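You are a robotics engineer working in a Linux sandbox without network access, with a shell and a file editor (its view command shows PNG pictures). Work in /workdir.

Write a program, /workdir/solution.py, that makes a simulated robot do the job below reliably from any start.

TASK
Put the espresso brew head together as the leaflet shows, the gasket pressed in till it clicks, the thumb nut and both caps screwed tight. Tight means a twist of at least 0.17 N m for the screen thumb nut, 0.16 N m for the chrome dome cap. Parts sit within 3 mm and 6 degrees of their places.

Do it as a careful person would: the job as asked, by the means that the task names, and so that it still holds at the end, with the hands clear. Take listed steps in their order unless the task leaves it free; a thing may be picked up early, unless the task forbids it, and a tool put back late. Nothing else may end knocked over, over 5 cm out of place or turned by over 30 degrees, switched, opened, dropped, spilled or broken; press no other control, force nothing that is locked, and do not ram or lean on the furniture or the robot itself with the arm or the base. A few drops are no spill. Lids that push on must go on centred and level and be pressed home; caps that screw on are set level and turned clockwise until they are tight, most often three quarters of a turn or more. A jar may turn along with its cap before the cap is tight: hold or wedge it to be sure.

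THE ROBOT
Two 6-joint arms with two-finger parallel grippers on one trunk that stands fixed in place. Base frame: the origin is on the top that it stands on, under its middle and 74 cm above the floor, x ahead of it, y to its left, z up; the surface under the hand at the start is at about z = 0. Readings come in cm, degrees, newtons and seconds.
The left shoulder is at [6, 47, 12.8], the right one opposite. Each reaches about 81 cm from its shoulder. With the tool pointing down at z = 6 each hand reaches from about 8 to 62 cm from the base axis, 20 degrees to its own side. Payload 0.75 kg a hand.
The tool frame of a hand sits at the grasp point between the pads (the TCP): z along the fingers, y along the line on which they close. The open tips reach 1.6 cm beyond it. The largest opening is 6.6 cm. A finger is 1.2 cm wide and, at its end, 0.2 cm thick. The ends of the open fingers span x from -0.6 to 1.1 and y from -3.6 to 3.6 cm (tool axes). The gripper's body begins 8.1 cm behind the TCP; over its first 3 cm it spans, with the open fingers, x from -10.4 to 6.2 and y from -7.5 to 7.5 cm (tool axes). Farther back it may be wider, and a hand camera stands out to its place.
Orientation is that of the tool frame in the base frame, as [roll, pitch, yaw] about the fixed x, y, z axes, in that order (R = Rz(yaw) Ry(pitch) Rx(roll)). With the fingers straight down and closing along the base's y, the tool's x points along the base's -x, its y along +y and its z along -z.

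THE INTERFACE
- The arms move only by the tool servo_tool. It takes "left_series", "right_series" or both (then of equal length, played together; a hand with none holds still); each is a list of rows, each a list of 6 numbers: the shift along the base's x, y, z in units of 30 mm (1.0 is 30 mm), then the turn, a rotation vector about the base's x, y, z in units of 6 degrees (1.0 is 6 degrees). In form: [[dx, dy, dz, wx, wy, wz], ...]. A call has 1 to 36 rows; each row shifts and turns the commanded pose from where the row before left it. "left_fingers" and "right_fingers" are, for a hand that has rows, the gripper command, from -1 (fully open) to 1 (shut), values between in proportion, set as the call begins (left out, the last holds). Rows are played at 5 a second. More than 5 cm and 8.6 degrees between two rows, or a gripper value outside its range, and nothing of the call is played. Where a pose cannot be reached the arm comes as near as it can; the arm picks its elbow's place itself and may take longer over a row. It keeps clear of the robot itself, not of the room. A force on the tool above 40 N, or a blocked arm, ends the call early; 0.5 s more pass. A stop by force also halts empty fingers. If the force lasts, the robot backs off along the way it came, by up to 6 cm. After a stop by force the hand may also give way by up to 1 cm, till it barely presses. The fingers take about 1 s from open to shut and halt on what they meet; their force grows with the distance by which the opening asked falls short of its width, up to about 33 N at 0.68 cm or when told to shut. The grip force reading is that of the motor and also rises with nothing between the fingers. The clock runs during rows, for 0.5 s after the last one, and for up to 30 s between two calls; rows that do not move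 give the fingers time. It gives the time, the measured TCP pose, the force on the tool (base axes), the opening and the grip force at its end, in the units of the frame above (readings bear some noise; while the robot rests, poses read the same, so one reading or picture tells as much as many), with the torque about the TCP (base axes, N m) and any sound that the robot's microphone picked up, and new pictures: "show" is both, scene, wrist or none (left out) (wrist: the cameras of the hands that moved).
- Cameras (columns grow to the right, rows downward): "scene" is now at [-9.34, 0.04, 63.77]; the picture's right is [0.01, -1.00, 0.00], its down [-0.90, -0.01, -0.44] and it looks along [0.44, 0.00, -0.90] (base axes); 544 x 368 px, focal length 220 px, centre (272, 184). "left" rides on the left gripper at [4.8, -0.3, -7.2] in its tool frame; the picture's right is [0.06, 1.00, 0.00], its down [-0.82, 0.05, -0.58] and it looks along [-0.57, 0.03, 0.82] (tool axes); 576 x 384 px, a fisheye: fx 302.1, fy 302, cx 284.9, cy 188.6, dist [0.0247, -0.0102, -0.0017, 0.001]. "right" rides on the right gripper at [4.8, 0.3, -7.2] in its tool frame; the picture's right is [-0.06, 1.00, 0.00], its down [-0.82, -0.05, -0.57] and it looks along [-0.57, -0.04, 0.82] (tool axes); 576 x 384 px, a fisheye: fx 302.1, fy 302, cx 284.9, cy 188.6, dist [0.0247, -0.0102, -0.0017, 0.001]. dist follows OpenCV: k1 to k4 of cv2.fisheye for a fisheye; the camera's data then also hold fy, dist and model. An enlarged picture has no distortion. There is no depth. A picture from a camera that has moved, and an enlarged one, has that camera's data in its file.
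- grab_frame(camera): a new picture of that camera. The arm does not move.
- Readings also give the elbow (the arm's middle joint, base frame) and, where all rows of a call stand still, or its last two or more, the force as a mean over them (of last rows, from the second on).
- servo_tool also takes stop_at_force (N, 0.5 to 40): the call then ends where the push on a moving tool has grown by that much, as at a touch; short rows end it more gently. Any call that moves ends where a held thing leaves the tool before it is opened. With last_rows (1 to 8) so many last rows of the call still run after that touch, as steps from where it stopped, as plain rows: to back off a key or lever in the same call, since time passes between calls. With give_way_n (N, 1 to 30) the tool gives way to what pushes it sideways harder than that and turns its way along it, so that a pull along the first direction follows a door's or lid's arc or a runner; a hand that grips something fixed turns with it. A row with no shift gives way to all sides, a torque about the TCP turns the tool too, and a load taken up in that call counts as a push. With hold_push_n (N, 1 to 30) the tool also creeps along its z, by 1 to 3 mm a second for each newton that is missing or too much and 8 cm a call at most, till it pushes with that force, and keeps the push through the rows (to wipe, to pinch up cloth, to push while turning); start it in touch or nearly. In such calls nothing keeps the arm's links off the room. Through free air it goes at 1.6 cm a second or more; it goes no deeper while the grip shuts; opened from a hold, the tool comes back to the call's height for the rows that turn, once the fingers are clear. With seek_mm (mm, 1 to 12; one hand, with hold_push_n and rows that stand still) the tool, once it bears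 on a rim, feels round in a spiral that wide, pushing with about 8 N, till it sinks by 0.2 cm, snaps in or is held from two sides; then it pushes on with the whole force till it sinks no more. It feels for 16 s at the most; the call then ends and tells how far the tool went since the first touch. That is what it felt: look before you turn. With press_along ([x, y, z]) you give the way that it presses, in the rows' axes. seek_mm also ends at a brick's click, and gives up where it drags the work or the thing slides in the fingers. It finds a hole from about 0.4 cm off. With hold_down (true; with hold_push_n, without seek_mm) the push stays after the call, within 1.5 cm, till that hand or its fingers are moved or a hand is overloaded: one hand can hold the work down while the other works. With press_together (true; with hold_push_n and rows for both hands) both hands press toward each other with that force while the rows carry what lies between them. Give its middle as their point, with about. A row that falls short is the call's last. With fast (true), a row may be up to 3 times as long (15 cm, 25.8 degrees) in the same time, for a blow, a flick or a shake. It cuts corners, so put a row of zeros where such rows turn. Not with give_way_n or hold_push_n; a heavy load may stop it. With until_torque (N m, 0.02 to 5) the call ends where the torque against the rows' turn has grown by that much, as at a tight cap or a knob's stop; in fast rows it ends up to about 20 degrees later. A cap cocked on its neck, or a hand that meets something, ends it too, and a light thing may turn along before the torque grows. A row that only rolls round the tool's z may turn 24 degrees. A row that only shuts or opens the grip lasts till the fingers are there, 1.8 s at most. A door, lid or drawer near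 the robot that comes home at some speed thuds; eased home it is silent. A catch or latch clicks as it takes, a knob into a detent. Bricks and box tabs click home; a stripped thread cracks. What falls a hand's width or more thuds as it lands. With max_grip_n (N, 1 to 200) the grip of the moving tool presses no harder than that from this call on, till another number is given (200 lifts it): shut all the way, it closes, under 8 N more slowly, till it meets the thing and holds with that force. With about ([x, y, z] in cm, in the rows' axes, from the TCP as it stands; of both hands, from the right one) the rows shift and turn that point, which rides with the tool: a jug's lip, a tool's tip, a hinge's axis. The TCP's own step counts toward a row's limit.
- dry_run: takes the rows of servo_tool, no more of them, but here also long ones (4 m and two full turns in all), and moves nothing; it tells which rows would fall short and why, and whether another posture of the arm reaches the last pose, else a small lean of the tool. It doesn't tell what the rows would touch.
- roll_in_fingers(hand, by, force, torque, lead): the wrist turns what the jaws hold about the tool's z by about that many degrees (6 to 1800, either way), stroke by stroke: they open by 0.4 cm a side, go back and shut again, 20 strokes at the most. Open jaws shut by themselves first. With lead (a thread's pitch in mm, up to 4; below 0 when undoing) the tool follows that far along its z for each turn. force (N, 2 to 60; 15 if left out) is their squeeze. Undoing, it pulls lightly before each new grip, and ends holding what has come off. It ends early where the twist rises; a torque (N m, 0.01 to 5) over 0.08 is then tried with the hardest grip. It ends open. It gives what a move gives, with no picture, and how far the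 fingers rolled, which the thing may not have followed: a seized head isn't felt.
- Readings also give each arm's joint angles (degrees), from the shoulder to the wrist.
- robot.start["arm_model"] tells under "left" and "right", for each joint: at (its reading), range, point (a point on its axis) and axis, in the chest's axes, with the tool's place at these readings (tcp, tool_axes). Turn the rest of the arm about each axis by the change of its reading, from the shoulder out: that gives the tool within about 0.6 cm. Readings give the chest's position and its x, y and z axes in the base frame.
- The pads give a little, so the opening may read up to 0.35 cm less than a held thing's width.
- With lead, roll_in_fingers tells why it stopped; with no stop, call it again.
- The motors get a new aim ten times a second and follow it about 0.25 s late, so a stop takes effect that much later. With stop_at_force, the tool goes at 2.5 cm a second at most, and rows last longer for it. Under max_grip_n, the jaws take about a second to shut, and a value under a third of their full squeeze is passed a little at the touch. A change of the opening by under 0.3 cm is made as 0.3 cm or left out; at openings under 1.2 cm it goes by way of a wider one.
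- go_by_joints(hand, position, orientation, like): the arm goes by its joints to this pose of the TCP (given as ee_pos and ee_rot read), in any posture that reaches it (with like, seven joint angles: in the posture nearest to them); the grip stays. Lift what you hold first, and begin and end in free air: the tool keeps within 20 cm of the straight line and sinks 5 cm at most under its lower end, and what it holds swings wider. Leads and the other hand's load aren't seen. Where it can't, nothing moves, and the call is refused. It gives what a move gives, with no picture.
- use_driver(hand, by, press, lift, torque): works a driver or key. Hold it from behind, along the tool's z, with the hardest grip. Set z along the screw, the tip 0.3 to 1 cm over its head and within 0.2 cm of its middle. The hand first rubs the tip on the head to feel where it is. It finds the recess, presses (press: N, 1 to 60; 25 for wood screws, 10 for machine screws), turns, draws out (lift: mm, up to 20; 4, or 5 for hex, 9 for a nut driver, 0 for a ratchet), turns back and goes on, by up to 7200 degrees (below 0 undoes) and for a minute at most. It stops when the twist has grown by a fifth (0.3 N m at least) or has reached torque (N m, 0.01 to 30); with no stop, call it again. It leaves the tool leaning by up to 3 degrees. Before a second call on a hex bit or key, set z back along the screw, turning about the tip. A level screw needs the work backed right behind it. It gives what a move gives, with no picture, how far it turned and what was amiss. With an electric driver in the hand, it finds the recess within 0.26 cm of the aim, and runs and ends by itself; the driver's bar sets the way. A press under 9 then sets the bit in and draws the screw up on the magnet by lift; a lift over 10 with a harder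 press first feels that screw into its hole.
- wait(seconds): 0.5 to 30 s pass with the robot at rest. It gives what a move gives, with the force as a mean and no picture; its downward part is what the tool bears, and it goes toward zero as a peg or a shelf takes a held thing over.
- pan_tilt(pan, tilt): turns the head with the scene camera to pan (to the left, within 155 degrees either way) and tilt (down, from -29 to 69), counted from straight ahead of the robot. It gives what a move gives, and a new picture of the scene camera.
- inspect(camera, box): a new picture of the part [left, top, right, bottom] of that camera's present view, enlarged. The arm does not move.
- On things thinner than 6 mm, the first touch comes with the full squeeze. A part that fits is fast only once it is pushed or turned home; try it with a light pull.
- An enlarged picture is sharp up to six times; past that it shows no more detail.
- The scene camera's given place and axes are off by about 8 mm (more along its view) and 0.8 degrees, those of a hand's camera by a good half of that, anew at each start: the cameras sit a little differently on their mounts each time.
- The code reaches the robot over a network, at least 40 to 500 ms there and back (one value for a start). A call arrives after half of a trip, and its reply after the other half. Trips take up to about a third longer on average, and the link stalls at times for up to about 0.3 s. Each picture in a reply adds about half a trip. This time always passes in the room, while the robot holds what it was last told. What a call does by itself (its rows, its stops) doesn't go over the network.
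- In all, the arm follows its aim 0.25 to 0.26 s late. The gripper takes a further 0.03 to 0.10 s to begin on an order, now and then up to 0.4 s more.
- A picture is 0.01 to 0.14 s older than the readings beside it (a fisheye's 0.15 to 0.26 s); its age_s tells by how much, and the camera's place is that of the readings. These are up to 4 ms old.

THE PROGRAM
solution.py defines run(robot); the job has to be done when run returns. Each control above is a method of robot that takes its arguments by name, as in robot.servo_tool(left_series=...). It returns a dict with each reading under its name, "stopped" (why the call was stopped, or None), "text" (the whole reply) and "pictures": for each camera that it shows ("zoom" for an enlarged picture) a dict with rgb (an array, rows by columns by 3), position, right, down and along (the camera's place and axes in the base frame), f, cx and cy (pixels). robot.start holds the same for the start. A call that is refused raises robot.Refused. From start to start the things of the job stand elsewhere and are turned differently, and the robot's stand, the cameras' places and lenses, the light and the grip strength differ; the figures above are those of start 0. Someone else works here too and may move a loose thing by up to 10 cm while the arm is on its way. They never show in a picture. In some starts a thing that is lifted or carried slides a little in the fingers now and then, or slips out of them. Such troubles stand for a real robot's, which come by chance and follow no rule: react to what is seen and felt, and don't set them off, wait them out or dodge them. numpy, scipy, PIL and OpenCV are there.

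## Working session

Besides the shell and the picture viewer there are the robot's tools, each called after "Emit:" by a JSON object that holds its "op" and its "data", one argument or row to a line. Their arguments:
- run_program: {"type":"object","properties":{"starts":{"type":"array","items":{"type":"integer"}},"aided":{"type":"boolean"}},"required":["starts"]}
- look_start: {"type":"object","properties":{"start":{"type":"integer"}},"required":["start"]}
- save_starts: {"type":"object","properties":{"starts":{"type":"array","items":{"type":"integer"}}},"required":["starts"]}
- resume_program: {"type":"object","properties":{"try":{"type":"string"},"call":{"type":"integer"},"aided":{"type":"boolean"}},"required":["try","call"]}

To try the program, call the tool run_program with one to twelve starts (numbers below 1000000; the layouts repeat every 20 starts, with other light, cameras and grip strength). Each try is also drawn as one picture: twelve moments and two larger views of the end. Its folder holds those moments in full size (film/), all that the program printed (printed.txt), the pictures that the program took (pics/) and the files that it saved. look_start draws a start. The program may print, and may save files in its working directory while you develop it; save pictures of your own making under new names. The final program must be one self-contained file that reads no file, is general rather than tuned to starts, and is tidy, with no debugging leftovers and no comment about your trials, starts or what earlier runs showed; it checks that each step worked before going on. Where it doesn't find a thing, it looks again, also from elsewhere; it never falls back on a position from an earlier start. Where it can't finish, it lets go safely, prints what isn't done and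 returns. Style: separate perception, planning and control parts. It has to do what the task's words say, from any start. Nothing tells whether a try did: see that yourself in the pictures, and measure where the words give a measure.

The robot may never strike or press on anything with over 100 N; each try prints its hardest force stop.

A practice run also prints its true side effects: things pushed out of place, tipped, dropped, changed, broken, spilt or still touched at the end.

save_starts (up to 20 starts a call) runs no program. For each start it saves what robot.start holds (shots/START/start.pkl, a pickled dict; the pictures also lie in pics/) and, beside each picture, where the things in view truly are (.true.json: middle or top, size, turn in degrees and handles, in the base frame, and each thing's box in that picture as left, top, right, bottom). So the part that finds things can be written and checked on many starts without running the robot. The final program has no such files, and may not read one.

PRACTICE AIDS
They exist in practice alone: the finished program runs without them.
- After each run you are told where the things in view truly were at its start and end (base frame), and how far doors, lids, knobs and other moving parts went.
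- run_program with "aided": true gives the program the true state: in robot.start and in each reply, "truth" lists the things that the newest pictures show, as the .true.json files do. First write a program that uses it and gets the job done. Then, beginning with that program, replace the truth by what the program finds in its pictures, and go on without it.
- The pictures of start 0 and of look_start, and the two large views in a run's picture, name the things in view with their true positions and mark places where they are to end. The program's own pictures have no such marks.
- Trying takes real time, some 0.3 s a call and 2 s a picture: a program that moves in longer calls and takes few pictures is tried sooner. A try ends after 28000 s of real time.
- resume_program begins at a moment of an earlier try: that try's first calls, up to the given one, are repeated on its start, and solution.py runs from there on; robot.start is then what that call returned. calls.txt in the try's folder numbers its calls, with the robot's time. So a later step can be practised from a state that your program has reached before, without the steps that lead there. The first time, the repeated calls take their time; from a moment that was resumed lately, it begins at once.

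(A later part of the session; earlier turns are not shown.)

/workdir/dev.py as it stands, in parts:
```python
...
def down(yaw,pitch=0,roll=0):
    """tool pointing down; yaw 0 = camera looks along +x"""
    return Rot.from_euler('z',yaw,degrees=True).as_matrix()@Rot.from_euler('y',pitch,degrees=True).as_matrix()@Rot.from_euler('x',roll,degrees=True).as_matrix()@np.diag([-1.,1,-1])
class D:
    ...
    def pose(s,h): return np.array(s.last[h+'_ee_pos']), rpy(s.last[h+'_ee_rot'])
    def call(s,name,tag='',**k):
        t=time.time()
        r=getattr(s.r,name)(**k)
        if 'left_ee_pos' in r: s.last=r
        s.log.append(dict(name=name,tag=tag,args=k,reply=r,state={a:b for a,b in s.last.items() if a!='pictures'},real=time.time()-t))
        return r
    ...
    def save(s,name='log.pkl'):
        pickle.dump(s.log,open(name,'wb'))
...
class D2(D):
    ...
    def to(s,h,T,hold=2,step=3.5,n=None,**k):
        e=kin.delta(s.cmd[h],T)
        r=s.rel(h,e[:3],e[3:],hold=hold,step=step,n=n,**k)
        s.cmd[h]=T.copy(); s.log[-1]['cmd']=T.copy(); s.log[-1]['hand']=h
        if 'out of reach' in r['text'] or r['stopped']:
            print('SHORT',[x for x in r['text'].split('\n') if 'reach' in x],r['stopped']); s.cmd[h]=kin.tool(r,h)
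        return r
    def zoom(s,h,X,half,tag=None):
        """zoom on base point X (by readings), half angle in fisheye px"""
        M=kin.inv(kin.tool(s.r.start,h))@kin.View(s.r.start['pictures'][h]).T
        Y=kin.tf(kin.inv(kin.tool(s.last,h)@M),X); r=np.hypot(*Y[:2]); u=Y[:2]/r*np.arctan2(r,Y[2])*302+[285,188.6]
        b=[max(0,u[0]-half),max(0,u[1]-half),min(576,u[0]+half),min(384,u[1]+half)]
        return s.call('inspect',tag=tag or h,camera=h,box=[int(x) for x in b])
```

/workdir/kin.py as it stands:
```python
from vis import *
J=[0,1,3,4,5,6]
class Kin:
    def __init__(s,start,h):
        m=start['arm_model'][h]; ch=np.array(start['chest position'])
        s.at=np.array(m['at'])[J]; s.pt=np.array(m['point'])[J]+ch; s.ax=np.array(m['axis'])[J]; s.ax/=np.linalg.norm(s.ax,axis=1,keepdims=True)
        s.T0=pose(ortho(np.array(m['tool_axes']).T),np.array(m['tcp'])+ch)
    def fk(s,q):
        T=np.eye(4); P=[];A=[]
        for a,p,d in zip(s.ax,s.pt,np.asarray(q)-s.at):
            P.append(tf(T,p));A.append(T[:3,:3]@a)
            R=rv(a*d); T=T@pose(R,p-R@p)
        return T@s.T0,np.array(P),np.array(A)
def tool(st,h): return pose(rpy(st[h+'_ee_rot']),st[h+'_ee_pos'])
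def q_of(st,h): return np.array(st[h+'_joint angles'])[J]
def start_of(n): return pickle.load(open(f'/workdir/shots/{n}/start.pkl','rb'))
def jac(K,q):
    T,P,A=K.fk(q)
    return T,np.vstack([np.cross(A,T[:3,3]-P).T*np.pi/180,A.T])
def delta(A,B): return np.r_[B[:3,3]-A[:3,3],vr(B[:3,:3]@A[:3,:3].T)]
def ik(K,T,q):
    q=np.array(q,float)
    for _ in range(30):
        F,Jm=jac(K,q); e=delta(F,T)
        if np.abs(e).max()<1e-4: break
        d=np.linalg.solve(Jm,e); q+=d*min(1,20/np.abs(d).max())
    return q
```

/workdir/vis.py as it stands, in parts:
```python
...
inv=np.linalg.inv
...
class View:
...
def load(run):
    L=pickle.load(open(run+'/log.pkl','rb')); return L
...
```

View /workdir/tmp/a.png

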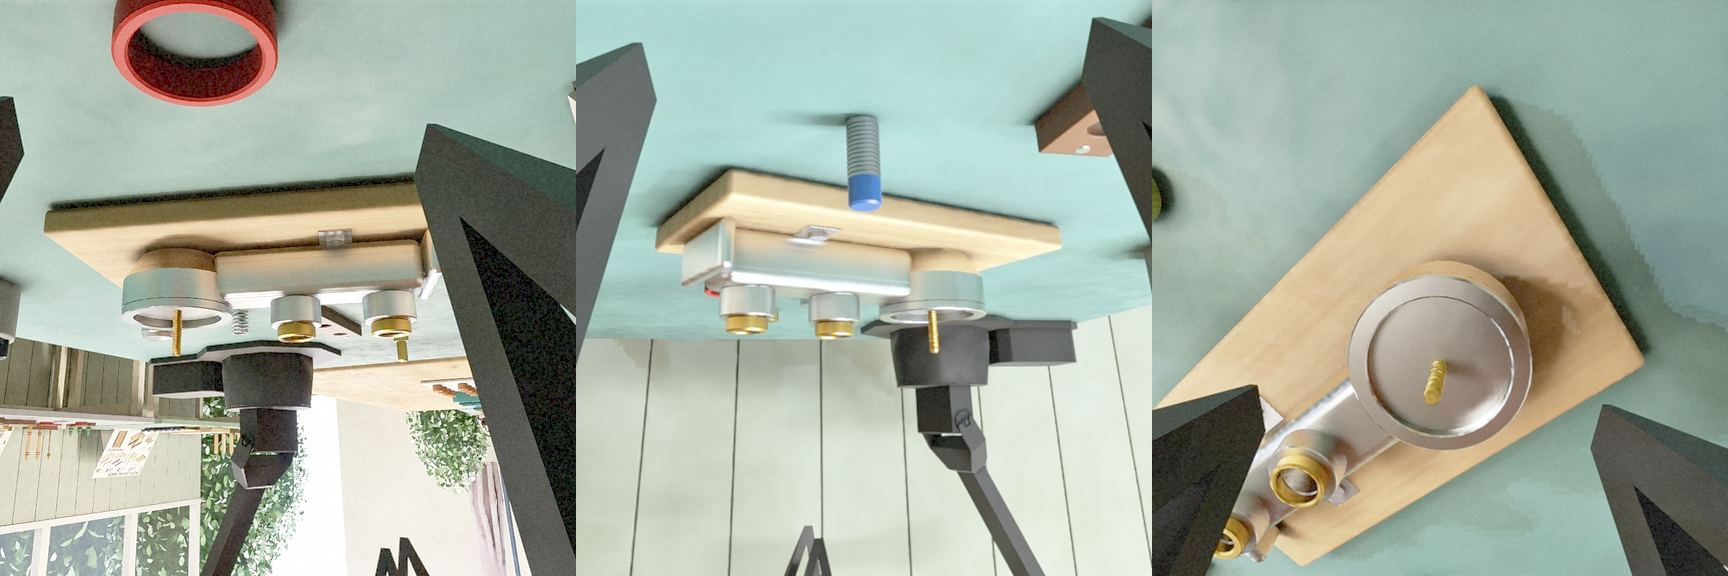

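```bash
cd /workdir; cat > solution.py <<'EOF'
import sys,os
sys.path.insert(0,'/workdir')
from dev import *
from kin import pose,tf,inv,ik,q_of,jac,delta,tool
np.set_printoptions(precision=2,suppress=True,linewidth=200,formatter={'float':lambda x:'%5.2f'%x})
def run(robot):
    d=D2(robot)
    d.to('right',pose(down(0),[25,-42,25]))
    h='left';K=d.K[h]
    def play(qs,hold=1):
        rows=[]
        for q in qs:
            T=K.fk(q)[0]; e=delta(d.cmd[h],T); rows.append(list(e[:3]/3)+list(e[3:]/6)); d.cmd[h]=T
        d.call('servo_tool',left_series=rows+[[0]*6]*hold)
    for p in ([25,10,14],[30,-3,14]):
        T0=pose(down(-55),p); d.to(h,pose(down(-55),np.add(p,[0,0,3])))
        q0=ik(K,T0,q_of(d.last,h)); a=np.radians(-q0[0]); rad=np.array([np.cos(a),np.sin(a),0]); tan=np.array([-rad[1],rad[0],0])
        qup=ik(K,pose(T0[:3,:3],np.add(p,[0,0,1])),q0); s=np.sign(q0-qup); s[[0,3,5]]=1
        print('dq/cm',q0-qup)
        def err(T): e=delta(T,tool(d.last,h)); return np.array([e[:3]@rad,e[:3]@tan,e[2]])*10
        for mode in ('back','dither','plain'):
            d.to(h,pose(down(-55),np.add(p,[0,0,3])))
            off=np.zeros(6); print(mode)
            for i in range(6):
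                qc=q0+off
                if mode=='back': b=s*np.array([1.0,2.5,1.8,1.6,1.8,1.6]); play([qc-b,qc-b,qc-b*0.5,qc])
                elif mode=='dither': b=s*np.array([0.5,1.3,0.9,0.9,1.0,0.9]); play([qc-b,qc+b*.9,qc-b*.8,qc+b*.7,qc-b*.6,qc+b*.5,qc-b*.4,qc+b*.3,qc-b*.15,qc])
                else: play([qc])
                qm=ik(K,tool(d.last,h),q0); print('  ',err(T0),qm-qc)
                if i<5: off+=q0-qm
            for k in (0.5,1,1.5,2):
                T=pose(T0[:3,:3],np.add(p,[0,0,-k])); qc=ik(K,T,q0)+off; play([qc]); print('   down',err(T),ik(K,tool(d.last,h),q0)-qc)
EOF
```

```text
(no output)
```

Emit:
{"op": "run_program", "data": {
  "starts": [14],
  "aided": true
}}

```text
start 14: the program ran to its end; ended at 117 s after 69 calls; force stops 0; side effects: none; picture: runs/009_start14/film.png
truly, at the start (base frame, cm): brew head body middle [28.5, -1.5, 4.1], turned -19.0 degrees; brass diffuser middle [20.3, 17.5, 0.8], turned -2.0 degrees; shower screen middle [26.5, 25.4, 0.6], turned -129.0 degrees; brass valve pin middle [27.9, -40.2, 2.0], turned -171.0 degrees; valve spring middle [15.8, -21.3, 1.2], turned 52.0 degrees; blue jet filter middle [32.3, -17.8, 2.0], turned 111.0 degrees; group gasket middle [35.7, 17.1, 0.8], turned -110.0 degrees; screen thumb nut middle [31.0, 35.6, 0.7], turned 44.0 degrees; chrome dome cap middle [37.9, -32.0, 1.7], turned 7.0 degrees; chrome dome cap middle [9.3, -15.9, 1.7], turned 62.0 degrees; leaflet middle [58.8, -13.0, 13.3], turned -84.0 degrees
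truly, at the end (base frame, cm): brew head body middle [28.5, -1.5, 4.1], turned -19.0 degrees; brass diffuser middle [20.3, 17.5, 0.8], turned -2.0 degrees; shower screen middle [26.5, 25.4, 0.6], turned -129.0 degrees; brass valve pin middle [27.9, -40.2, 2.0], turned -171.0 degrees; valve spring middle [15.8, -21.3, 1.2], turned 52.0 degrees; blue jet filter middle [32.3, -17.8, 2.0], turned 111.0 degrees; group gasket middle [35.7, 17.1, 0.8], turned -110.0 degrees; screen thumb nut middle [31.0, 35.6, 0.7], turned 44.0 degrees; chrome dome cap middle [37.9, -32.0, 1.7], turned 7.0 degrees; chrome dome cap middle [9.3, -15.9, 1.7], turned 62.0 degrees; leaflet middle [58.8, -13.0, 13.3], turned -84.0 degrees
-0.47 -1.07  0.78  0.84  0.39 -0.66]
   [-1.35 -0.66 -0.40] [-0.53 -1.27  1.14  1.16  0.28 -0.79]
   [ 0.19  1.25 -1.30] [-0.61 -1.16  1.23  0.96  0.10 -0.72]
   [ 2.06  0.07  0.20] [-0.50 -0.96  0.91  0.71 -0.04 -0.46]
   [ 1.48  0.03  0.20] [-0.41 -0.68  0.47  0.51  0.14 -0.52]
   down [ 2.06  0.07  3.70] [-0.40 -0.85  0.04  0.48  0.56 -0.61]
   down [ 1.07 -0.10  4.20] [-0.38 -1.07  0.24  0.48  0.57 -0.58]
   down [ 2.01 -0.02  4.10] [-0.43 -0.98  0.13  0.56  0.48 -0.65]
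   down [ 1.52 -0.11  4.70] [-0.43 -1.05  0.11  0.58  0.67 -0.65]
dq/cm [ 0.00 -0.95  3.74 -0.00 -2.78 -0.00]
back
   [-1.56  2.52 -14.50] [-0.46  0.94  1.06  0.56 -0.36 -0.68]
   [-1.32 -1.14  0.30] [-0.31  0.38  2.05  0.46 -0.77 -0.24]
   [ 0.70  1.22  1.40] [-0.42  0.33  1.87  0.41 -0.84 -0.36]
   [ 0.15 -0.85 -2.90] [-0.42  0.78  1.59  0.67 -0.65 -0.52]
   [-0.30 -0.85  1.70] [-0.25  0.50  1.78  0.44 -0.73 -0.28]
   [ 0.57  0.50  0.00] [-0.39  1.22  0.43  0.69  0.17 -0.38]
   down [-0.10  0.49  0.30] [-0.39  0.89  1.00  0.69 -0.07 -0.39]
   down [ 0.80  0.50  2.10] [-0.38  1.06  0.34  0.66  0.23 -0.38]
   down [ 0.66  0.68  1.30] [-0.40  0.92  0.75  0.65 -0.05 -0.41]
   down [ 0.26  0.54  0.30] [-0.39  0.83  1.10  0.67 -0.22 -0.40]
dither
   [-2.20  0.50 -11.10] [-0.29  0.66  0.92  0.66 -0.07 -0.18]
   [-1.33 -0.47  0.30] [-0.23 -0.24  2.55  0.62 -0.99 -0.43]
   [ 0.74  1.09  3.30] [-0.34 -0.47  2.34  0.64 -1.06 -0.35]
   [ 1.22 -0.47  5.90] [-0.35  0.25 -0.17  0.81  0.49 -0.12]
   [-1.49  0.60 -5.50] [-0.42  0.16  1.08  0.80 -0.05 -0.39]
   [ 0.36 -0.17 -1.00] [-0.35 -0.04  1.64  0.67 -0.60 -0.34]
   down [ 0.14 -0.18 -3.10] [-0.37  0.36  1.29  0.74 -0.26 -0.35]
   down [-0.22 -0.23 -6.10] [-0.34  0.41  1.79  0.67 -0.58 -0.33]
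   down [ 0.27 -0.13 -6.20] [-0.39  0.62  1.42  0.77 -0.44 -0.36]
   down [-0.58 -0.28 -7.00] [-0.37  0.30  2.15  0.77 -0.85 -0.35]
plain
   [ 0.17  3.58 -14.00] [-0.51  2.00 -1.04  0.38  0.80 -0.44]
   [ 0.15  1.70 -0.30] [-0.82  1.79 -0.58  0.76  0.39 -0.70]
   [-0.83 -1.27  0.20] [-0.72  1.23  0.42  0.85 -0.16 -0.58]
   [-0.74 -1.53  2.60] [-0.58  0.74  0.84  0.91 -0.30 -0.44]
   [-0.38 -1.48  2.90] [-0.45  0.28  1.14  0.96 -0.46 -0.29]
   [-0.69 -1.44  3.70] [-0.31 -0.27  1.45  1.02 -0.53 -0.25]
   down [-0.20 -1.35  3.60] [-0.32 -0.07  1.09  1.01 -0.38 -0.27]
   down [ 0.15 -1.29  2.40] [-0.34  0.15  0.92  1.03 -0.32 -0.28]
   down [ 1.23 -1.14  4.80] [-0.34  0.40 -0.01  1.00  0.16 -0.28]
   down [ 0.01 -0.89 -1.50] [-0.36  0.37  1.26  0.98 -0.57 -0.31]
```

```bash
cd /workdir; cat runs/009_start14/printed.txt | head -36
```

```text
dq/cm [ 0.00  0.40  1.38  0.00 -1.79 -0.00]
back
   [-3.79  1.38  3.00] [-0.44 -1.26  1.20  0.54 -0.61 -0.77]
   [ 0.89 -0.46  0.60] [-0.47 -0.75  0.35  0.72  0.31 -0.64]
   [ 0.59  0.71  0.20] [-0.49 -0.96  0.61  0.55 -0.22 -0.91]
   [-1.41  1.63  0.80] [-0.73 -1.13  0.69  0.58  0.06 -0.96]
   [ 0.93 -0.82  1.70] [-0.64 -1.23  0.50  0.64  0.04 -0.99]
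   [ 0.79 -1.31  0.00] [-0.48 -0.95  0.11  0.67  0.35 -0.63]
   down [ 0.03 -1.25 -0.30] [-0.48 -1.08  0.35  0.67  0.24 -0.64]
   down [-0.33 -1.29 -0.60] [-0.48 -1.13  0.48  0.67  0.16 -0.63]
   down [ 0.93 -1.26 -1.20] [-0.48 -0.87  0.23  0.67  0.16 -0.64]
   down [ 0.16 -1.43 -0.20] [-0.46 -1.06  0.30  0.67  0.27 -0.61]
dither
   [-3.08  0.35 -0.10] [-0.42 -0.24  0.37  0.79  0.38 -0.69]
   [-0.58 -0.26  0.00] [-0.32 -0.53  0.78  0.65 -0.03 -0.66]
   [-0.66  1.13 -0.80] [-0.53 -0.50  0.89  0.77  0.02 -0.80]
   [ 0.84 -0.55  1.90] [-0.46 -0.42  0.41  0.77  0.42 -0.53]
   [-1.03  0.19 -1.70] [-0.50 -0.41  0.73  0.80  0.29 -0.77]
   [ 0.36  0.04  0.90] [-0.49 -0.51  0.70  0.77  0.23 -0.76]
   down [ 2.23 -0.25  5.70] [-0.46 -0.71  0.03  0.81  0.57 -0.74]
   down [ 1.83  0.07  7.00] [-0.51 -0.86 -0.01  0.81  0.77 -0.79]
   down [ 2.59 -0.21  5.90] [-0.46 -0.75  0.04  0.79  0.50 -0.74]
   down [ 2.23 -0.25  6.50] [-0.46 -0.79 -0.01  0.81  0.70 -0.74]
plain
   [-3.21  1.20  2.50] [-0.37 -0.61  0.37  0.43  0.38 -0.47]
   [-2.02 -0.65  1.30] [-0.47 -1.07  0.78  0.84  0.39 -0.66]
   [-1.35 -0.66 -0.40] [-0.53 -1.27  1.14  1.16  0.28 -0.79]
   [ 0.19  1.25 -1.30] [-0.61 -1.16  1.23  0.96  0.10 -0.72]
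   [ 2.06  0.07  0.20] [-0.50 -0.96  0.91  0.71 -0.04 -0.46]
   [ 1.48  0.03  0.20] [-0.41 -0.68  0.47  0.51  0.14 -0.52]
   down [ 2.06  0.07  3.70] [-0.40 -0.85  0.04  0.48  0.56 -0.61]
   down [ 1.07 -0.10  4.20] [-0.38 -1.07  0.24  0.48  0.57 -0.58]
   down [ 2.01 -0.02  4.10] [-0.43 -0.98  0.13  0.56  0.48 -0.65]
   down [ 1.52 -0.11  4.70] [-0.43 -1.05  0.11  0.58  0.67 -0.65]
dq/cm [ 0.00 -0.95  3.74 -0.00 -2.78 -0.00]
back
```

```bash
cd /workdir; cat > t11.py <<'EOF'
from kin import *
np.set_printoptions(precision=2,suppress=True,linewidth=200)
for st in (0,14):
    L=load(f'runs/007_start{st}'); S=start_of(st); K=Kin(S,'left'); E=[];Tq=[];tag=[]
    for l in L:
        if l['tag'].startswith('j'):
            s=l['state'];q=q_of(s,'left'); E.append(ik(K,tool(s,'left'),q)-ik(K,l['cmd'],q)); T,P,A=K.fk(q)
            Tq.append(np.cross(A,T[:3,3]-P)@np.array(s['left_contact_force'])/100+A@np.array(s['left_torque'])); tag.append(int(l['tag'][1]))
    E=np.array(E);Tq=np.array(Tq)
    for j in range(6):
        p=np.polyfit(np.radians(E[:,j]),Tq[:,j],1); print(st,j,'k %.1f Nm/rad'%p[0],'corr %.2f'%np.corrcoef(E[:,j],Tq[:,j])[0,1],'tau range',Tq[:,j].min().round(2),Tq[:,j].max().round(2))
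print([x for x in L[-1]['reply']['text'].split('\n')])
EOF
python3 t11.py
```

```text
0 0 k -54.2 Nm/rad corr -0.22 tau range -0.61 0.63
0 1 k 19.8 Nm/rad corr 0.31 tau range -0.62 1.06
0 2 k 17.3 Nm/rad corr 0.08 tau range -1.6 1.51
0 3 k 6.2 Nm/rad corr 0.14 tau range -0.27 0.24
0 4 k 38.5 Nm/rad corr 0.31 tau range -1.09 0.9
0 5 k 0.2 Nm/rad corr 0.02 tau range -0.05 0.04
14 0 k 5.0 Nm/rad corr 0.03 tau range -0.52 0.52
14 1 k 34.8 Nm/rad corr 0.46 tau range -0.94 1.11
14 2 k 40.2 Nm/rad corr 0.21 tau range -1.29 1.33
14 3 k 5.5 Nm/rad corr 0.14 tau range -0.23 0.23
14 4 k 49.4 Nm/rad corr 0.37 tau range -1.12 0.81
14 5 k 0.7 Nm/rad corr 0.09 tau range -0.04 0.05
['time_s: 356.3', 'left_ee_pos: [25.02, 42.03, 25.4]', 'left_ee_rot: [-179.2, -0.2, 179.9]', 'left_contact_force: [-0.7, -0.5, 0.6]', 'left_mean force: [0.05, -0.08, -0.16]', 'left_torque: [0.01, -0.01, -0.01]', 'left_finger_gap: 6.61', 'left_gripper_force: 0.0', 'left_joint angles: [13.8, -30.6, 0.0, 113.5, 0.8, 97.1, 13.8]', 'left_elbow: [-3.8, 49.39, 41.7]', 'right_ee_pos: [30.12, -5.13, 16.22]', 'right_ee_rot: [178.9, -0.1, -124.9]', 'right_contact_force: [-1.9, -3.6, -1.5]', 'right_mean force: [-2.08, -3.51, -1.01]', 'right_torque: [0.09, 0.01, 0.02]', 'right_finger_gap: 6.61', 'right_gripper_force: 0.0', 'right_joint angles: [59.6, 25.6, 0.0, 66.5, 1.1, 87.9, 4.4]', 'right_elbow: [15.31, -31.19, 37.3]', "right joints allow a turn about the tool's z of: [170.0, -180.0]", 'chest position: [-0.0, -0.01, 12.8]', 'chest axes: [[1.0, 0.0, 0.0], [0.0, 1.0, 0.0], [0.0, 0.0, 1.0]]']
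```

```bash
mkdir -p /workdir/src; cd /workdir/src; cat > a_geometry.py <<'EOF'
"""Puts the espresso brew head together with two arms and their hand cameras.

Lengths are in cm, angles in degrees, poses are 4 x 4 matrices. The file runs from the general
to the particular: geometry, the things, perception, the arm model, planning, control, the job.
"""
from dataclasses import dataclass, field

import cv2
import numpy as np
from numpy.linalg import inv, norm
from scipy.optimize import least_squares, linear_sum_assignment
from scipy.spatial.transform import Rotation

# ======================================================================================
# Geometry
# ======================================================================================

UP = np.array([0.0, 0.0, 1.0])


def unit(v):
    return v / np.maximum(norm(v, axis=-1, keepdims=True), 1e-9)


def turn(vector):
    """The rotation matrix of a rotation vector."""
    return cv2.Rodrigues(np.radians(np.asarray(vector, float)))[0]


def turn_of(matrix):
    """The rotation vector of a rotation matrix."""
    return Rotation.from_matrix(matrix).as_rotvec(degrees=True)


def pose(position=(0, 0, 0), rotation=np.eye(3)):
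    result = np.eye(4)
    result[:3, :3], result[:3, 3] = rotation, position
    return result


def pivot(point, vector):
    """The motion that turns about a point by a rotation vector."""
    rotation = turn(vector)
    return pose(point - rotation @ point, rotation)


def carry(frame, points):
    """Points given in a frame, expressed in that frame's parent."""
    return np.asarray(points, float) @ frame[:3, :3].T + frame[:3, 3]


def step_between(start, end):
    """The shift and the rotation vector that lead from one pose to another."""
    return np.r_[end[:3, 3] - start[:3, 3], turn_of(end[:3, :3] @ start[:3, :3].T)]


def stepped(start, step):
    return pose(start[:3, 3] + step[:3], turn(step[3:]) @ start[:3, :3])


def raised(frame, height):
    return pose(UP * height) @ frame


def heading(v):
    return np.degrees(np.arctan2(v[1], v[0]))


def towards(degrees):
    return np.array([np.cos(np.radians(degrees)), np.sin(np.radians(degrees)), 0.0])


def wrap(degrees):
    return (degrees + 180.0) % 360.0 - 180.0


def angle_between(a, b):
    return np.degrees(np.arctan2(norm(np.cross(a, b)), np.dot(a, b)))


def turn_onto(a, b):
    """The smallest rotation vector that takes direction a to direction b."""
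    return unit(np.cross(a, b)) * angle_between(a, b)


def fingers_down(yaw, lean=0.0):
    """Tool axes with the camera facing yaw and the fingers leaning that way from straight down."""
    return turn(UP * yaw) @ turn([0, -lean, 0]) @ np.diag([-1.0, 1.0, -1.0])


def box_corners(xs, ys, zs):
    return np.array([[x, y, z] for x in xs for y in ys for z in zs], float)
EOF
cat > /workdir/collect.py <<'EOF'
import sys,pickle
sys.path.insert(0,'/workdir'); sys.path.insert(0,'/workdir/src')
from a_geometry import *
from dev import D2
import kin
def run(robot):
    d=D2(robot)
    T=list(robot.start['truth'])
    import json
    c=[np.array(t['centre']) for t in T if t['name']=='brew head body'][0]*[1,1,0.6]
    def go(h,P,hold=2,**k):
        sh=np.array([6,47 if h=='left' else -47,12.8]); A=d.cmd[h]
        ya=lambda X:wrap(heading(X[:3,1])-90-heading(X[:3,3]-sh))
        if abs(ya(A)-ya(P))>120:
            m=(A[:3,3]+P[:3,3])/2; d.to(h,pose(m,fingers_down(heading(m-sh)+(ya(A)+ya(P))/2)),hold=0)
        d.to(h,P,hold=hold,**k)
    for h,sg in(('left',1),('right',-1)):
        p=d.cmd[h][:3,3]; go(h,pose([min(p[0],33),p[1],30],fingers_down(0)),hold=0); go(h,pose([26,44*sg,32],fingers_down(0)),hold=0)
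    for h,sg in(('left',1),('right',-1)):
        sh=np.array([6,47*sg,12.8])
        for p,yaw in (([30,38,34],-90),([32,17,31],-90),([20,20,33],-150),([40,24,31],-30)):
            go(h,pose(np.multiply(p,[1,sg,1]),fingers_down(yaw*sg)))
            d.call('inspect',tag='survey '+h,camera=h,box=[90,0,480,190])
            if p[1] in(38,17):
                Tc=kin.View(d.log[-1]['reply']['pictures']['zoom']).T
                for t in T:
                    y=carry(inv(kin.tool(d.last,h)),t['centre'])
                    if t['name'] in('brew head body','leaflet'): continue
                    if (p[1]==38 and t['centre'][1]*sg>22) or (p[1]==17 and 22>=t['centre'][1]*sg>0):
                        try: d.zoom(h,t['centre'],50,tag='far '+h+' '+t['name'])
                        except robot.Refused as e: print(e)
        D=norm((c-sh)[:2]); a0=heading(c-sh)
        for r,da,z,roll in((46,0,30,0),(42,22,28,35),(42,-16,33,-35),(24,0,40,0)):
            eye=sh*[1,1,0]+min(r,D-5)*towards(a0+da*sg)+z*UP
            eye[0]=max(eye[0],13)
            v=c-eye; R=fingers_down(heading(v),angle_between(v,-UP)-14)@turn([0,0,roll*sg])
            go(h,pose(eye-R@[4.8,0,-7.2],R))
            d.zoom(h,c,np.clip(302*14/norm(v),60,190),tag='body '+h)
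        go(h,pose([26,30*sg,22],fingers_down(0)),hold=0)
        for t in T:
            p=np.array(t['centre'])
            if t['name'] in('brew head body','leaflet') or p[1]*sg<=0 or not 22<norm((p-sh)[:2])<54 or norm(p[:2])<17 or norm((p-c)[:2])<19 or p[0]>44: continue
            R=fingers_down(heading(p-sh)); top=2*p[2]
            go(h,pose([p[0],p[1],16],R),hold=0)
            for z in (top+7,top+3.2):
                go(h,pose([p[0],p[1],z],R))
                d.zoom(h,p,np.clip(302*(t['size'][0]/2+t['size'][2]/4+1.5)/(z-p[2]+7.5),50,170),tag='near '+h+' '+t['name'])
            go(h,pose([p[0],p[1],16],R),hold=0)
        go(h,pose([26,44*sg,28],fingers_down(0)),hold=0)
    d.save()
EOF
cd /workdir; cp collect.py solution.py
```

```text
(no output)
```

Emit:
{"op": "run_program", "data": {
  "starts": [20,21,22,23,24,25,26,27,28,29],
  "aided": true
}}

```text
start 20: the program ran to its end; ended at 116 s after 87 calls; force stops 0; side effects: none; picture: runs/010_start20/film.png
truly, at the start (base frame, cm): brew head body middle [20.9, 5.8, 4.1], turned -103.0 degrees; brass diffuser middle [26.0, 27.3, 0.8], turned -55.0 degrees; shower screen middle [1.2, 27.9, 0.6], turned -77.0 degrees; brass valve pin middle [32.6, -4.3, 2.0], turned 72.0 degrees; valve spring middle [36.5, -27.5, 1.2], turned 90.0 degrees; blue jet filter middle [23.2, -25.7, 2.0], turned 155.0 degrees; group gasket middle [35.5, 37.5, 0.8], turned -24.0 degrees; screen thumb nut middle [7.7, 6.9, 0.7], turned 90.0 degrees; chrome dome cap middle [30.9, -24.3, 1.7], turned -39.0 degrees; chrome dome cap middle [11.4, -16.0, 1.7], turned 17.0 degrees; leaflet middle [51.6, 5.0, 13.3], turned -101.0 degrees
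truly, at the end (base frame, cm): brew head body middle [20.9, 5.8, 4.1], turned -103.0 degrees; brass diffuser middle [26.0, 27.3, 0.8], turned -55.0 degrees; shower screen middle [1.2, 27.9, 0.6], turned -77.0 degrees; brass valve pin middle [32.6, -4.3, 2.0], turned 72.0 degrees; valve spring middle [36.5, -27.5, 1.2], turned 90.0 degrees; blue jet filter middle [23.2, -25.7, 2.0], turned 155.0 degrees; group gasket middle [35.5, 37.5, 0.8], turned -24.0 degrees; screen thumb nut middle [7.7, 6.9, 0.7], turned 90.0 degrees; chrome dome cap middle [30.9, -24.3, 1.7], turned -39.0 degrees; chrome dome cap middle [11.4, -16.0, 1.7], turned 17.0 degrees

start 21: the program ran to its end; ended at 110 s after 81 calls; force stops 0; side effects: none; picture: runs/010_start21/film.png
truly, at the start (base frame, cm): brew head body middle [28.9, -9.1, 4.1], turned -23.0 degrees; brass diffuser middle [12.6, 12.3, 0.8], turned 28.0 degrees; shower screen middle [43.8, 7.7, 0.6], turned 149.0 degrees; brass valve pin middle [10.8, -33.9, 2.0], turned 17.0 degrees; valve spring middle [42.9, -23.8, 1.2], turned 167.0 degrees; blue jet filter middle [6.4, -11.6, 2.0], turned -175.0 degrees; group gasket middle [28.5, 30.6, 0.8], turned 39.0 degrees; screen thumb nut middle [29.9, 17.2, 0.7], turned -101.0 degrees; chrome dome cap middle [16.7, -25.2, 1.7], turned 174.0 degrees; chrome dome cap middle [27.9, -24.3, 1.7], turned -143.0 degrees; leaflet middle [59.9, -18.3, 13.3], turned -95.0 degrees
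truly, at the end (base frame, cm): brew head body middle [28.9, -9.1, 4.1], turned -23.0 degrees; brass diffuser middle [12.6, 12.3, 0.8], turned 28.0 degrees; shower screen middle [43.8, 7.7, 0.6], turned 149.0 degrees; brass valve pin middle [10.8, -33.9, 2.0], turned 17.0 degrees; valve spring middle [42.9, -23.8, 1.2], turned 167.0 degrees; blue jet filter middle [6.4, -11.6, 2.0], turned -175.0 degrees; group gasket middle [28.5, 30.6, 0.8], turned 39.0 degrees; screen thumb nut middle [29.9, 17.2, 0.7], turned -101.0 degrees; chrome dome cap middle [16.7, -25.2, 1.7], turned 174.0 degrees; chrome dome cap middle [27.9, -24.3, 1.7], turned -143.0 degrees
SHORT ['left hand out of reach, approached as far as the arm can: row 3 (row 3: joint 5 at its end (1 is at the shoulder); short by 1.2 cm and 0.0 degrees)'] None

start 22: the program ran to its end; ended at 122 s after 87 calls; force stops 0; side effects: none; picture: runs/010_start22/film.png
truly, at the start (base frame, cm): brew head body middle [29.2, -5.3, 4.1], turned -132.0 degrees; brass diffuser middle [9.8, 10.2, 0.8], turned 113.0 degrees; shower screen middle [27.1, 21.5, 0.6], turned -47.0 degrees; brass valve pin middle [20.7, -41.0, 2.0], turned -132.0 degrees; valve spring middle [13.1, -25.6, 1.2], turned -179.0 degrees; blue jet filter middle [13.4, -18.4, 2.0], turned 157.0 degrees; group gasket middle [34.4, 32.2, 0.8], turned 67.0 degrees; screen thumb nut middle [15.4, 21.2, 0.7], turned 10.0 degrees; chrome dome cap middle [30.0, -26.9, 1.7], turned 52.0 degrees; chrome dome cap middle [8.1, -31.3, 1.7], turned 15.0 degrees; leaflet middle [59.0, -5.9, 13.3], turned -97.0 degrees
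truly, at the end (base frame, cm): brew head body middle [29.2, -5.3, 4.1], turned -132.0 degrees; brass diffuser middle [9.8, 10.2, 0.8], turned 113.0 degrees; shower screen middle [27.1, 21.5, 0.6], turned -47.0 degrees; brass valve pin middle [20.7, -41.0, 2.0], turned -132.0 degrees; valve spring middle [18.4, -28.8, 1.2], turned -179.0 degrees; blue jet filter middle [13.4, -18.4, 2.0], turned 157.0 degrees; group gasket middle [34.4, 32.2, 0.8], turned 67.0 degrees; screen thumb nut middle [15.4, 21.2, 0.7], turned 10.0 degrees; chrome dome cap middle [30.0, -26.9, 1.7], turned 52.0 degrees; chrome dome cap middle [8.1, -31.3, 1.7], turned 15.0 degrees

start 23: the program ran to its end; ended at 118 s after 87 calls; force stops 0; side effects: none; picture: runs/010_start23/film.png
truly, at the start (base frame, cm): brew head body middle [23.5, -1.2, 4.1], turned 24.0 degrees; brass diffuser middle [44.9, 22.2, 0.8], turned -90.0 degrees; shower screen middle [23.0, 29.9, 0.6], turned -40.0 degrees; brass valve pin middle [47.9, -28.8, 2.0], turned -157.0 degrees; valve spring middle [41.2, -19.4, 1.2], turned -130.0 degrees; blue jet filter middle [47.6, -10.7, 2.0], turned -165.0 degrees; group gasket middle [35.8, 28.6, 0.8], turned -96.0 degrees; screen thumb nut middle [37.1, 17.3, 0.7], turned 180.0 degrees; chrome dome cap middle [30.1, -39.8, 1.7], turned -47.0 degrees; chrome dome cap middle [19.7, -21.8, 1.7], turned 76.0 degrees; leaflet middle [63.3, -9.9, 13.3], turned -91.0 degrees
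truly, at the end (base frame, cm): brew head body middle [23.5, -1.2, 4.1], turned 24.0 degrees; brass diffuser middle [44.9, 22.2, 0.8], turned -90.0 degrees; shower screen middle [23.0, 29.9, 0.6], turned -40.0 degrees; brass valve pin middle [47.9, -28.8, 2.0], turned -157.0 degrees; valve spring middle [41.2, -19.4, 1.2], turned -130.0 degrees; blue jet filter middle [47.6, -10.7, 2.0], turned -165.0 degrees; group gasket middle [35.8, 28.6, 0.8], turned -96.0 degrees; screen thumb nut middle [37.1, 17.3, 0.7], turned 180.0 degrees; chrome dome cap middle [30.1, -39.8, 1.7], turned -47.0 degrees; chrome dome cap middle [19.7, -21.8, 1.7], turned 76.0 degrees

start 24: the program ran to its end; ended at 106 s after 81 calls; force stops 0; side effects: none; picture: runs/010_start24/film.png
truly, at the start (base frame, cm): brew head body middle [28.8, -11.0, 4.1], turned -90.0 degrees; brass diffuser middle [38.2, 23.6, 0.8], turned -8.0 degrees; shower screen middle [22.6, 23.8, 0.6], turned -63.0 degrees; brass valve pin middle [48.0, -33.7, 2.0], turned 158.0 degrees; valve spring middle [41.9, -30.5, 1.2], turned 25.0 degrees; blue jet filter middle [12.0, -26.3, 2.0], turned 121.0 degrees; group gasket middle [27.3, 11.8, 0.8], turned 114.0 degrees; screen thumb nut middle [10.8, -0.5, 0.7], turned -118.0 degrees; chrome dome cap middle [40.7, -9.0, 1.7], turned 116.0 degrees; chrome dome cap middle [35.8, -40.5, 1.7], turned -115.0 degrees; leaflet middle [58.9, -4.5, 13.3], turned -103.0 degrees
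truly, at the end (base frame, cm): brew head body middle [28.8, -11.0, 4.1], turned -90.0 degrees; brass diffuser middle [38.2, 23.6, 0.8], turned -8.0 degrees; shower screen middle [22.6, 23.8, 0.6], turned -63.0 degrees; brass valve pin middle [48.0, -33.7, 2.0], turned 158.0 degrees; valve spring middle [34.6, -30.7, 1.2], turned 25.0 degrees; blue jet filter middle [12.0, -26.3, 2.0], turned 121.0 degrees; group gasket middle [27.3, 11.8, 0.8], turned 114.0 degrees; screen thumb nut middle [10.8, -0.5, 0.7], turned -118.0 degrees; chrome dome cap middle [40.7, -9.0, 1.7], turned 116.0 degrees; chrome dome cap middle [35.8, -40.5, 1.7], turned -115.0 degrees

start 25: the program ran to its end; ended at 118 s after 81 calls; force stops 0; side effects: none; picture: runs/010_start25/film.png
truly, at the start (base frame, cm): brew head body middle [42.4, 0.9, 4.1], turned -91.0 degrees; brass diffuser middle [38.2, 29.3, 0.8], turned 82.0 degrees; shower screen middle [20.1, 35.2, 0.6], turned -149.0 degrees; brass valve pin middle [39.0, -36.6, 2.0], turned 63.0 degrees; valve spring middle [12.5, -35.9, 1.2], turned -20.0 degrees; blue jet filter middle [22.4, -16.1, 2.0], turned -85.0 degrees; group gasket middle [23.8, 21.1, 0.8], turned 71.0 degrees; screen thumb nut middle [59.9, 15.8, 0.7], turned -101.0 degrees; chrome dome cap middle [26.7, -10.2, 1.7], turned 116.0 degrees; chrome dome cap middle [44.1, -17.4, 1.7], turned 5.0 degrees; leaflet middle [66.4, -12.3, 13.3], turned -75.0 degrees
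truly, at the end (base frame, cm): brew head body middle [42.4, 0.9, 4.1], turned -91.0 degrees; brass diffuser middle [38.2, 29.3, 0.8], turned 82.0 degrees; shower screen middle [20.1, 35.2, 0.6], turned -149.0 degrees; brass valve pin middle [39.0, -36.6, 2.0], turned 63.0 degrees; valve spring middle [12.5, -35.9, 1.2], turned -20.0 degrees; blue jet filter middle [22.4, -16.1, 2.0], turned -85.0 degrees; group gasket middle [23.8, 21.1, 0.8], turned 71.0 degrees; screen thumb nut middle [59.9, 15.8, 0.7], turned -101.0 degrees; chrome dome cap middle [26.7, -10.2, 1.7], turned 116.0 degrees; chrome dome cap middle [44.1, -17.4, 1.7], turned 5.0 degrees

start 26: the program ran to its end; ended at 139 s after 80 calls; force stops 0; side effects: none; picture: runs/010_start26/film.png
truly, at the start (base frame, cm): brew head body middle [31.7, -7.0, 4.1], turned -163.0 degrees; brass diffuser middle [15.1, 15.0, 0.8], turned 171.0 degrees; shower screen middle [42.8, 29.3, 0.6], turned 96.0 degrees; brass valve pin middle [17.8, -40.6, 2.0], turned -107.0 degrees; valve spring middle [13.8, -25.6, 1.2], turned 176.0 degrees; blue jet filter middle [23.2, -41.3, 2.0], turned -85.0 degrees; group gasket middle [29.2, 9.6, 0.8], turned -57.0 degrees; screen thumb nut middle [32.3, 21.7, 0.7], turned 98.0 degrees; chrome dome cap middle [37.8, -32.9, 1.7], turned 132.0 degrees; leaflet middle [58.7, -11.2, 13.3], turned -87.0 degrees
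truly, at the end (base frame, cm): brew head body middle [31.7, -7.0, 4.1], turned -163.0 degrees; brass diffuser middle [15.1, 15.0, 0.8], turned 171.0 degrees; shower screen middle [42.8, 29.3, 0.6], turned 96.0 degrees; brass valve pin middle [17.8, -40.6, 2.0], turned -107.0 degrees; valve spring middle [13.8, -25.6, 1.2], turned 176.0 degrees; blue jet filter middle [23.2, -41.3, 2.0], turned -85.0 degrees; group gasket middle [29.2, 9.6, 0.8], turned -57.0 degrees; screen thumb nut middle [31.9, 30.3, 0.7], turned 99.0 degrees; chrome dome cap middle [37.8, -32.9, 1.7], turned 132.0 degrees; chrome dome cap middle [10.0, -2.4, 1.7], turned -20.0 degrees

start 27: the program ran to its end; ended at 125 s after 81 calls; force stops 0; side effects: none; picture: runs/010_start27/film.png
truly, at the start (base frame, cm): brew head body middle [33.6, -6.9, 4.1], turned 96.0 degrees; brass diffuser middle [15.1, 22.7, 0.8], turned 6.0 degrees; shower screen middle [36.0, 42.9, 0.6], turned 163.0 degrees; brass valve pin middle [15.1, -20.5, 2.0], turned -22.0 degrees; valve spring middle [32.1, -23.3, 1.2], turned -82.0 degrees; blue jet filter middle [16.9, -9.3, 2.0], turned -18.0 degrees; group gasket middle [33.7, 34.6, 0.8], turned -45.0 degrees; screen thumb nut middle [28.8, 20.5, 0.7], turned 131.0 degrees; chrome dome cap middle [15.9, -32.4, 1.7], turned -94.0 degrees; chrome dome cap middle [17.8, 3.4, 1.7], turned -34.0 degrees; leaflet middle [60.5, 10.3, 13.3], turned -90.0 degrees
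truly, at the end (base frame, cm): brew head body middle [33.6, -6.9, 4.1], turned 96.0 degrees; brass diffuser middle [15.1, 22.7, 0.8], turned 6.0 degrees; shower screen middle [36.0, 42.9, 0.6], turned 163.0 degrees; brass valve pin middle [15.1, -20.5, 2.0], turned -22.0 degrees; valve spring middle [32.1, -23.3, 1.2], turned -82.0 degrees; blue jet filter middle [16.9, -9.3, 2.0], turned -18.0 degrees; group gasket middle [33.7, 34.6, 0.8], turned -45.0 degrees; screen thumb nut middle [28.8, 20.5, 0.7], turned 131.0 degrees; chrome dome cap middle [15.9, -32.4, 1.7], turned -94.0 degrees; chrome dome cap middle [17.8, 3.4, 1.7], turned -34.0 degrees

start 28: the program ran to its end; ended at 137 s after 81 calls; force stops 0; side effects: none; picture: runs/010_start28/film.png
truly, at the start (base frame, cm): brew head body middle [36.7, -13.2, 4.1], turned 86.0 degrees; brass diffuser middle [20.0, 9.8, 0.8], turned 34.0 degrees; shower screen middle [41.8, 25.0, 0.6], turned 131.0 degrees; brass valve pin middle [27.2, -40.8, 2.0], turned -176.0 degrees; valve spring middle [19.1, -12.2, 1.2], turned -105.0 degrees; blue jet filter middle [27.7, -29.2, 2.0], turned 49.0 degrees; group gasket middle [35.0, 11.0, 0.8], turned 164.0 degrees; screen thumb nut middle [10.2, 10.7, 0.7], turned 29.0 degrees; chrome dome cap middle [21.7, -5.4, 1.7], turned -129.0 degrees; chrome dome cap middle [28.8, -46.5, 1.7], turned 1.0 degrees; leaflet middle [57.6, -15.6, 13.3], turned -85.0 degrees
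truly, at the end (base frame, cm): brew head body middle [36.7, -13.2, 4.1], turned 86.0 degrees; brass diffuser middle [20.0, 9.8, 0.8], turned 34.0 degrees; shower screen middle [41.8, 25.0, 0.6], turned 131.0 degrees; brass valve pin middle [27.2, -40.8, 2.0], turned -176.0 degrees; valve spring middle [19.1, -12.2, 1.2], turned -105.0 degrees; blue jet filter middle [27.7, -29.2, 2.0], turned 49.0 degrees; group gasket middle [35.0, 11.0, 0.8], turned 164.0 degrees; screen thumb nut middle [10.2, 10.7, 0.7], turned 29.0 degrees; chrome dome cap middle [21.7, -5.4, 1.7], turned -129.0 degrees; chrome dome cap middle [28.8, -46.5, 1.7], turned 1.0 degrees

start 29: the program ran to its end; ended at 108 s after 81 calls; force stops 0; side effects: none; picture: runs/010_start29/film.png
truly, at the start (base frame, cm): brew head body middle [33.2, 1.8, 4.1], turned 2.0 degrees; brass diffuser middle [17.2, 21.2, 0.8], turned -33.0 degrees; shower screen middle [25.2, 25.4, 0.6], turned -83.0 degrees; brass valve pin middle [28.5, -9.4, 2.0], turned 37.0 degrees; valve spring middle [42.0, -10.3, 1.2], turned 39.0 degrees; blue jet filter middle [40.9, -32.7, 2.0], turned 130.0 degrees; group gasket middle [13.6, 1.3, 0.8], turned -156.0 degrees; screen thumb nut middle [39.7, 22.5, 0.7], turned -98.0 degrees; chrome dome cap middle [30.1, -31.4, 1.7], turned -54.0 degrees; chrome dome cap middle [45.9, -20.4, 1.7], turned -36.0 degrees; leaflet middle [61.5, 5.6, 13.3], turned -95.0 degrees
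truly, at the end (base frame, cm): brew head body middle [33.2, 1.8, 4.1], turned 2.0 degrees; brass diffuser middle [17.2, 21.2, 0.8], turned -33.0 degrees; shower screen middle [25.2, 25.4, 0.6], turned -83.0 degrees; brass valve pin middle [28.5, -9.4, 2.0], turned 37.0 degrees; valve spring middle [42.0, -10.3, 1.2], turned 39.0 degrees; blue jet filter middle [40.9, -32.7, 2.0], turned 130.0 degrees; group gasket middle [13.6, 1.3, 0.8], turned -156.0 degrees; screen thumb nut middle [39.7, 22.5, 0.7], turned -98.0 degrees; chrome dome cap middle [30.1, -31.4, 1.7], turned -54.0 degrees; chrome dome cap middle [45.9, -20.4, 1.7], turned -36.0 degrees
```

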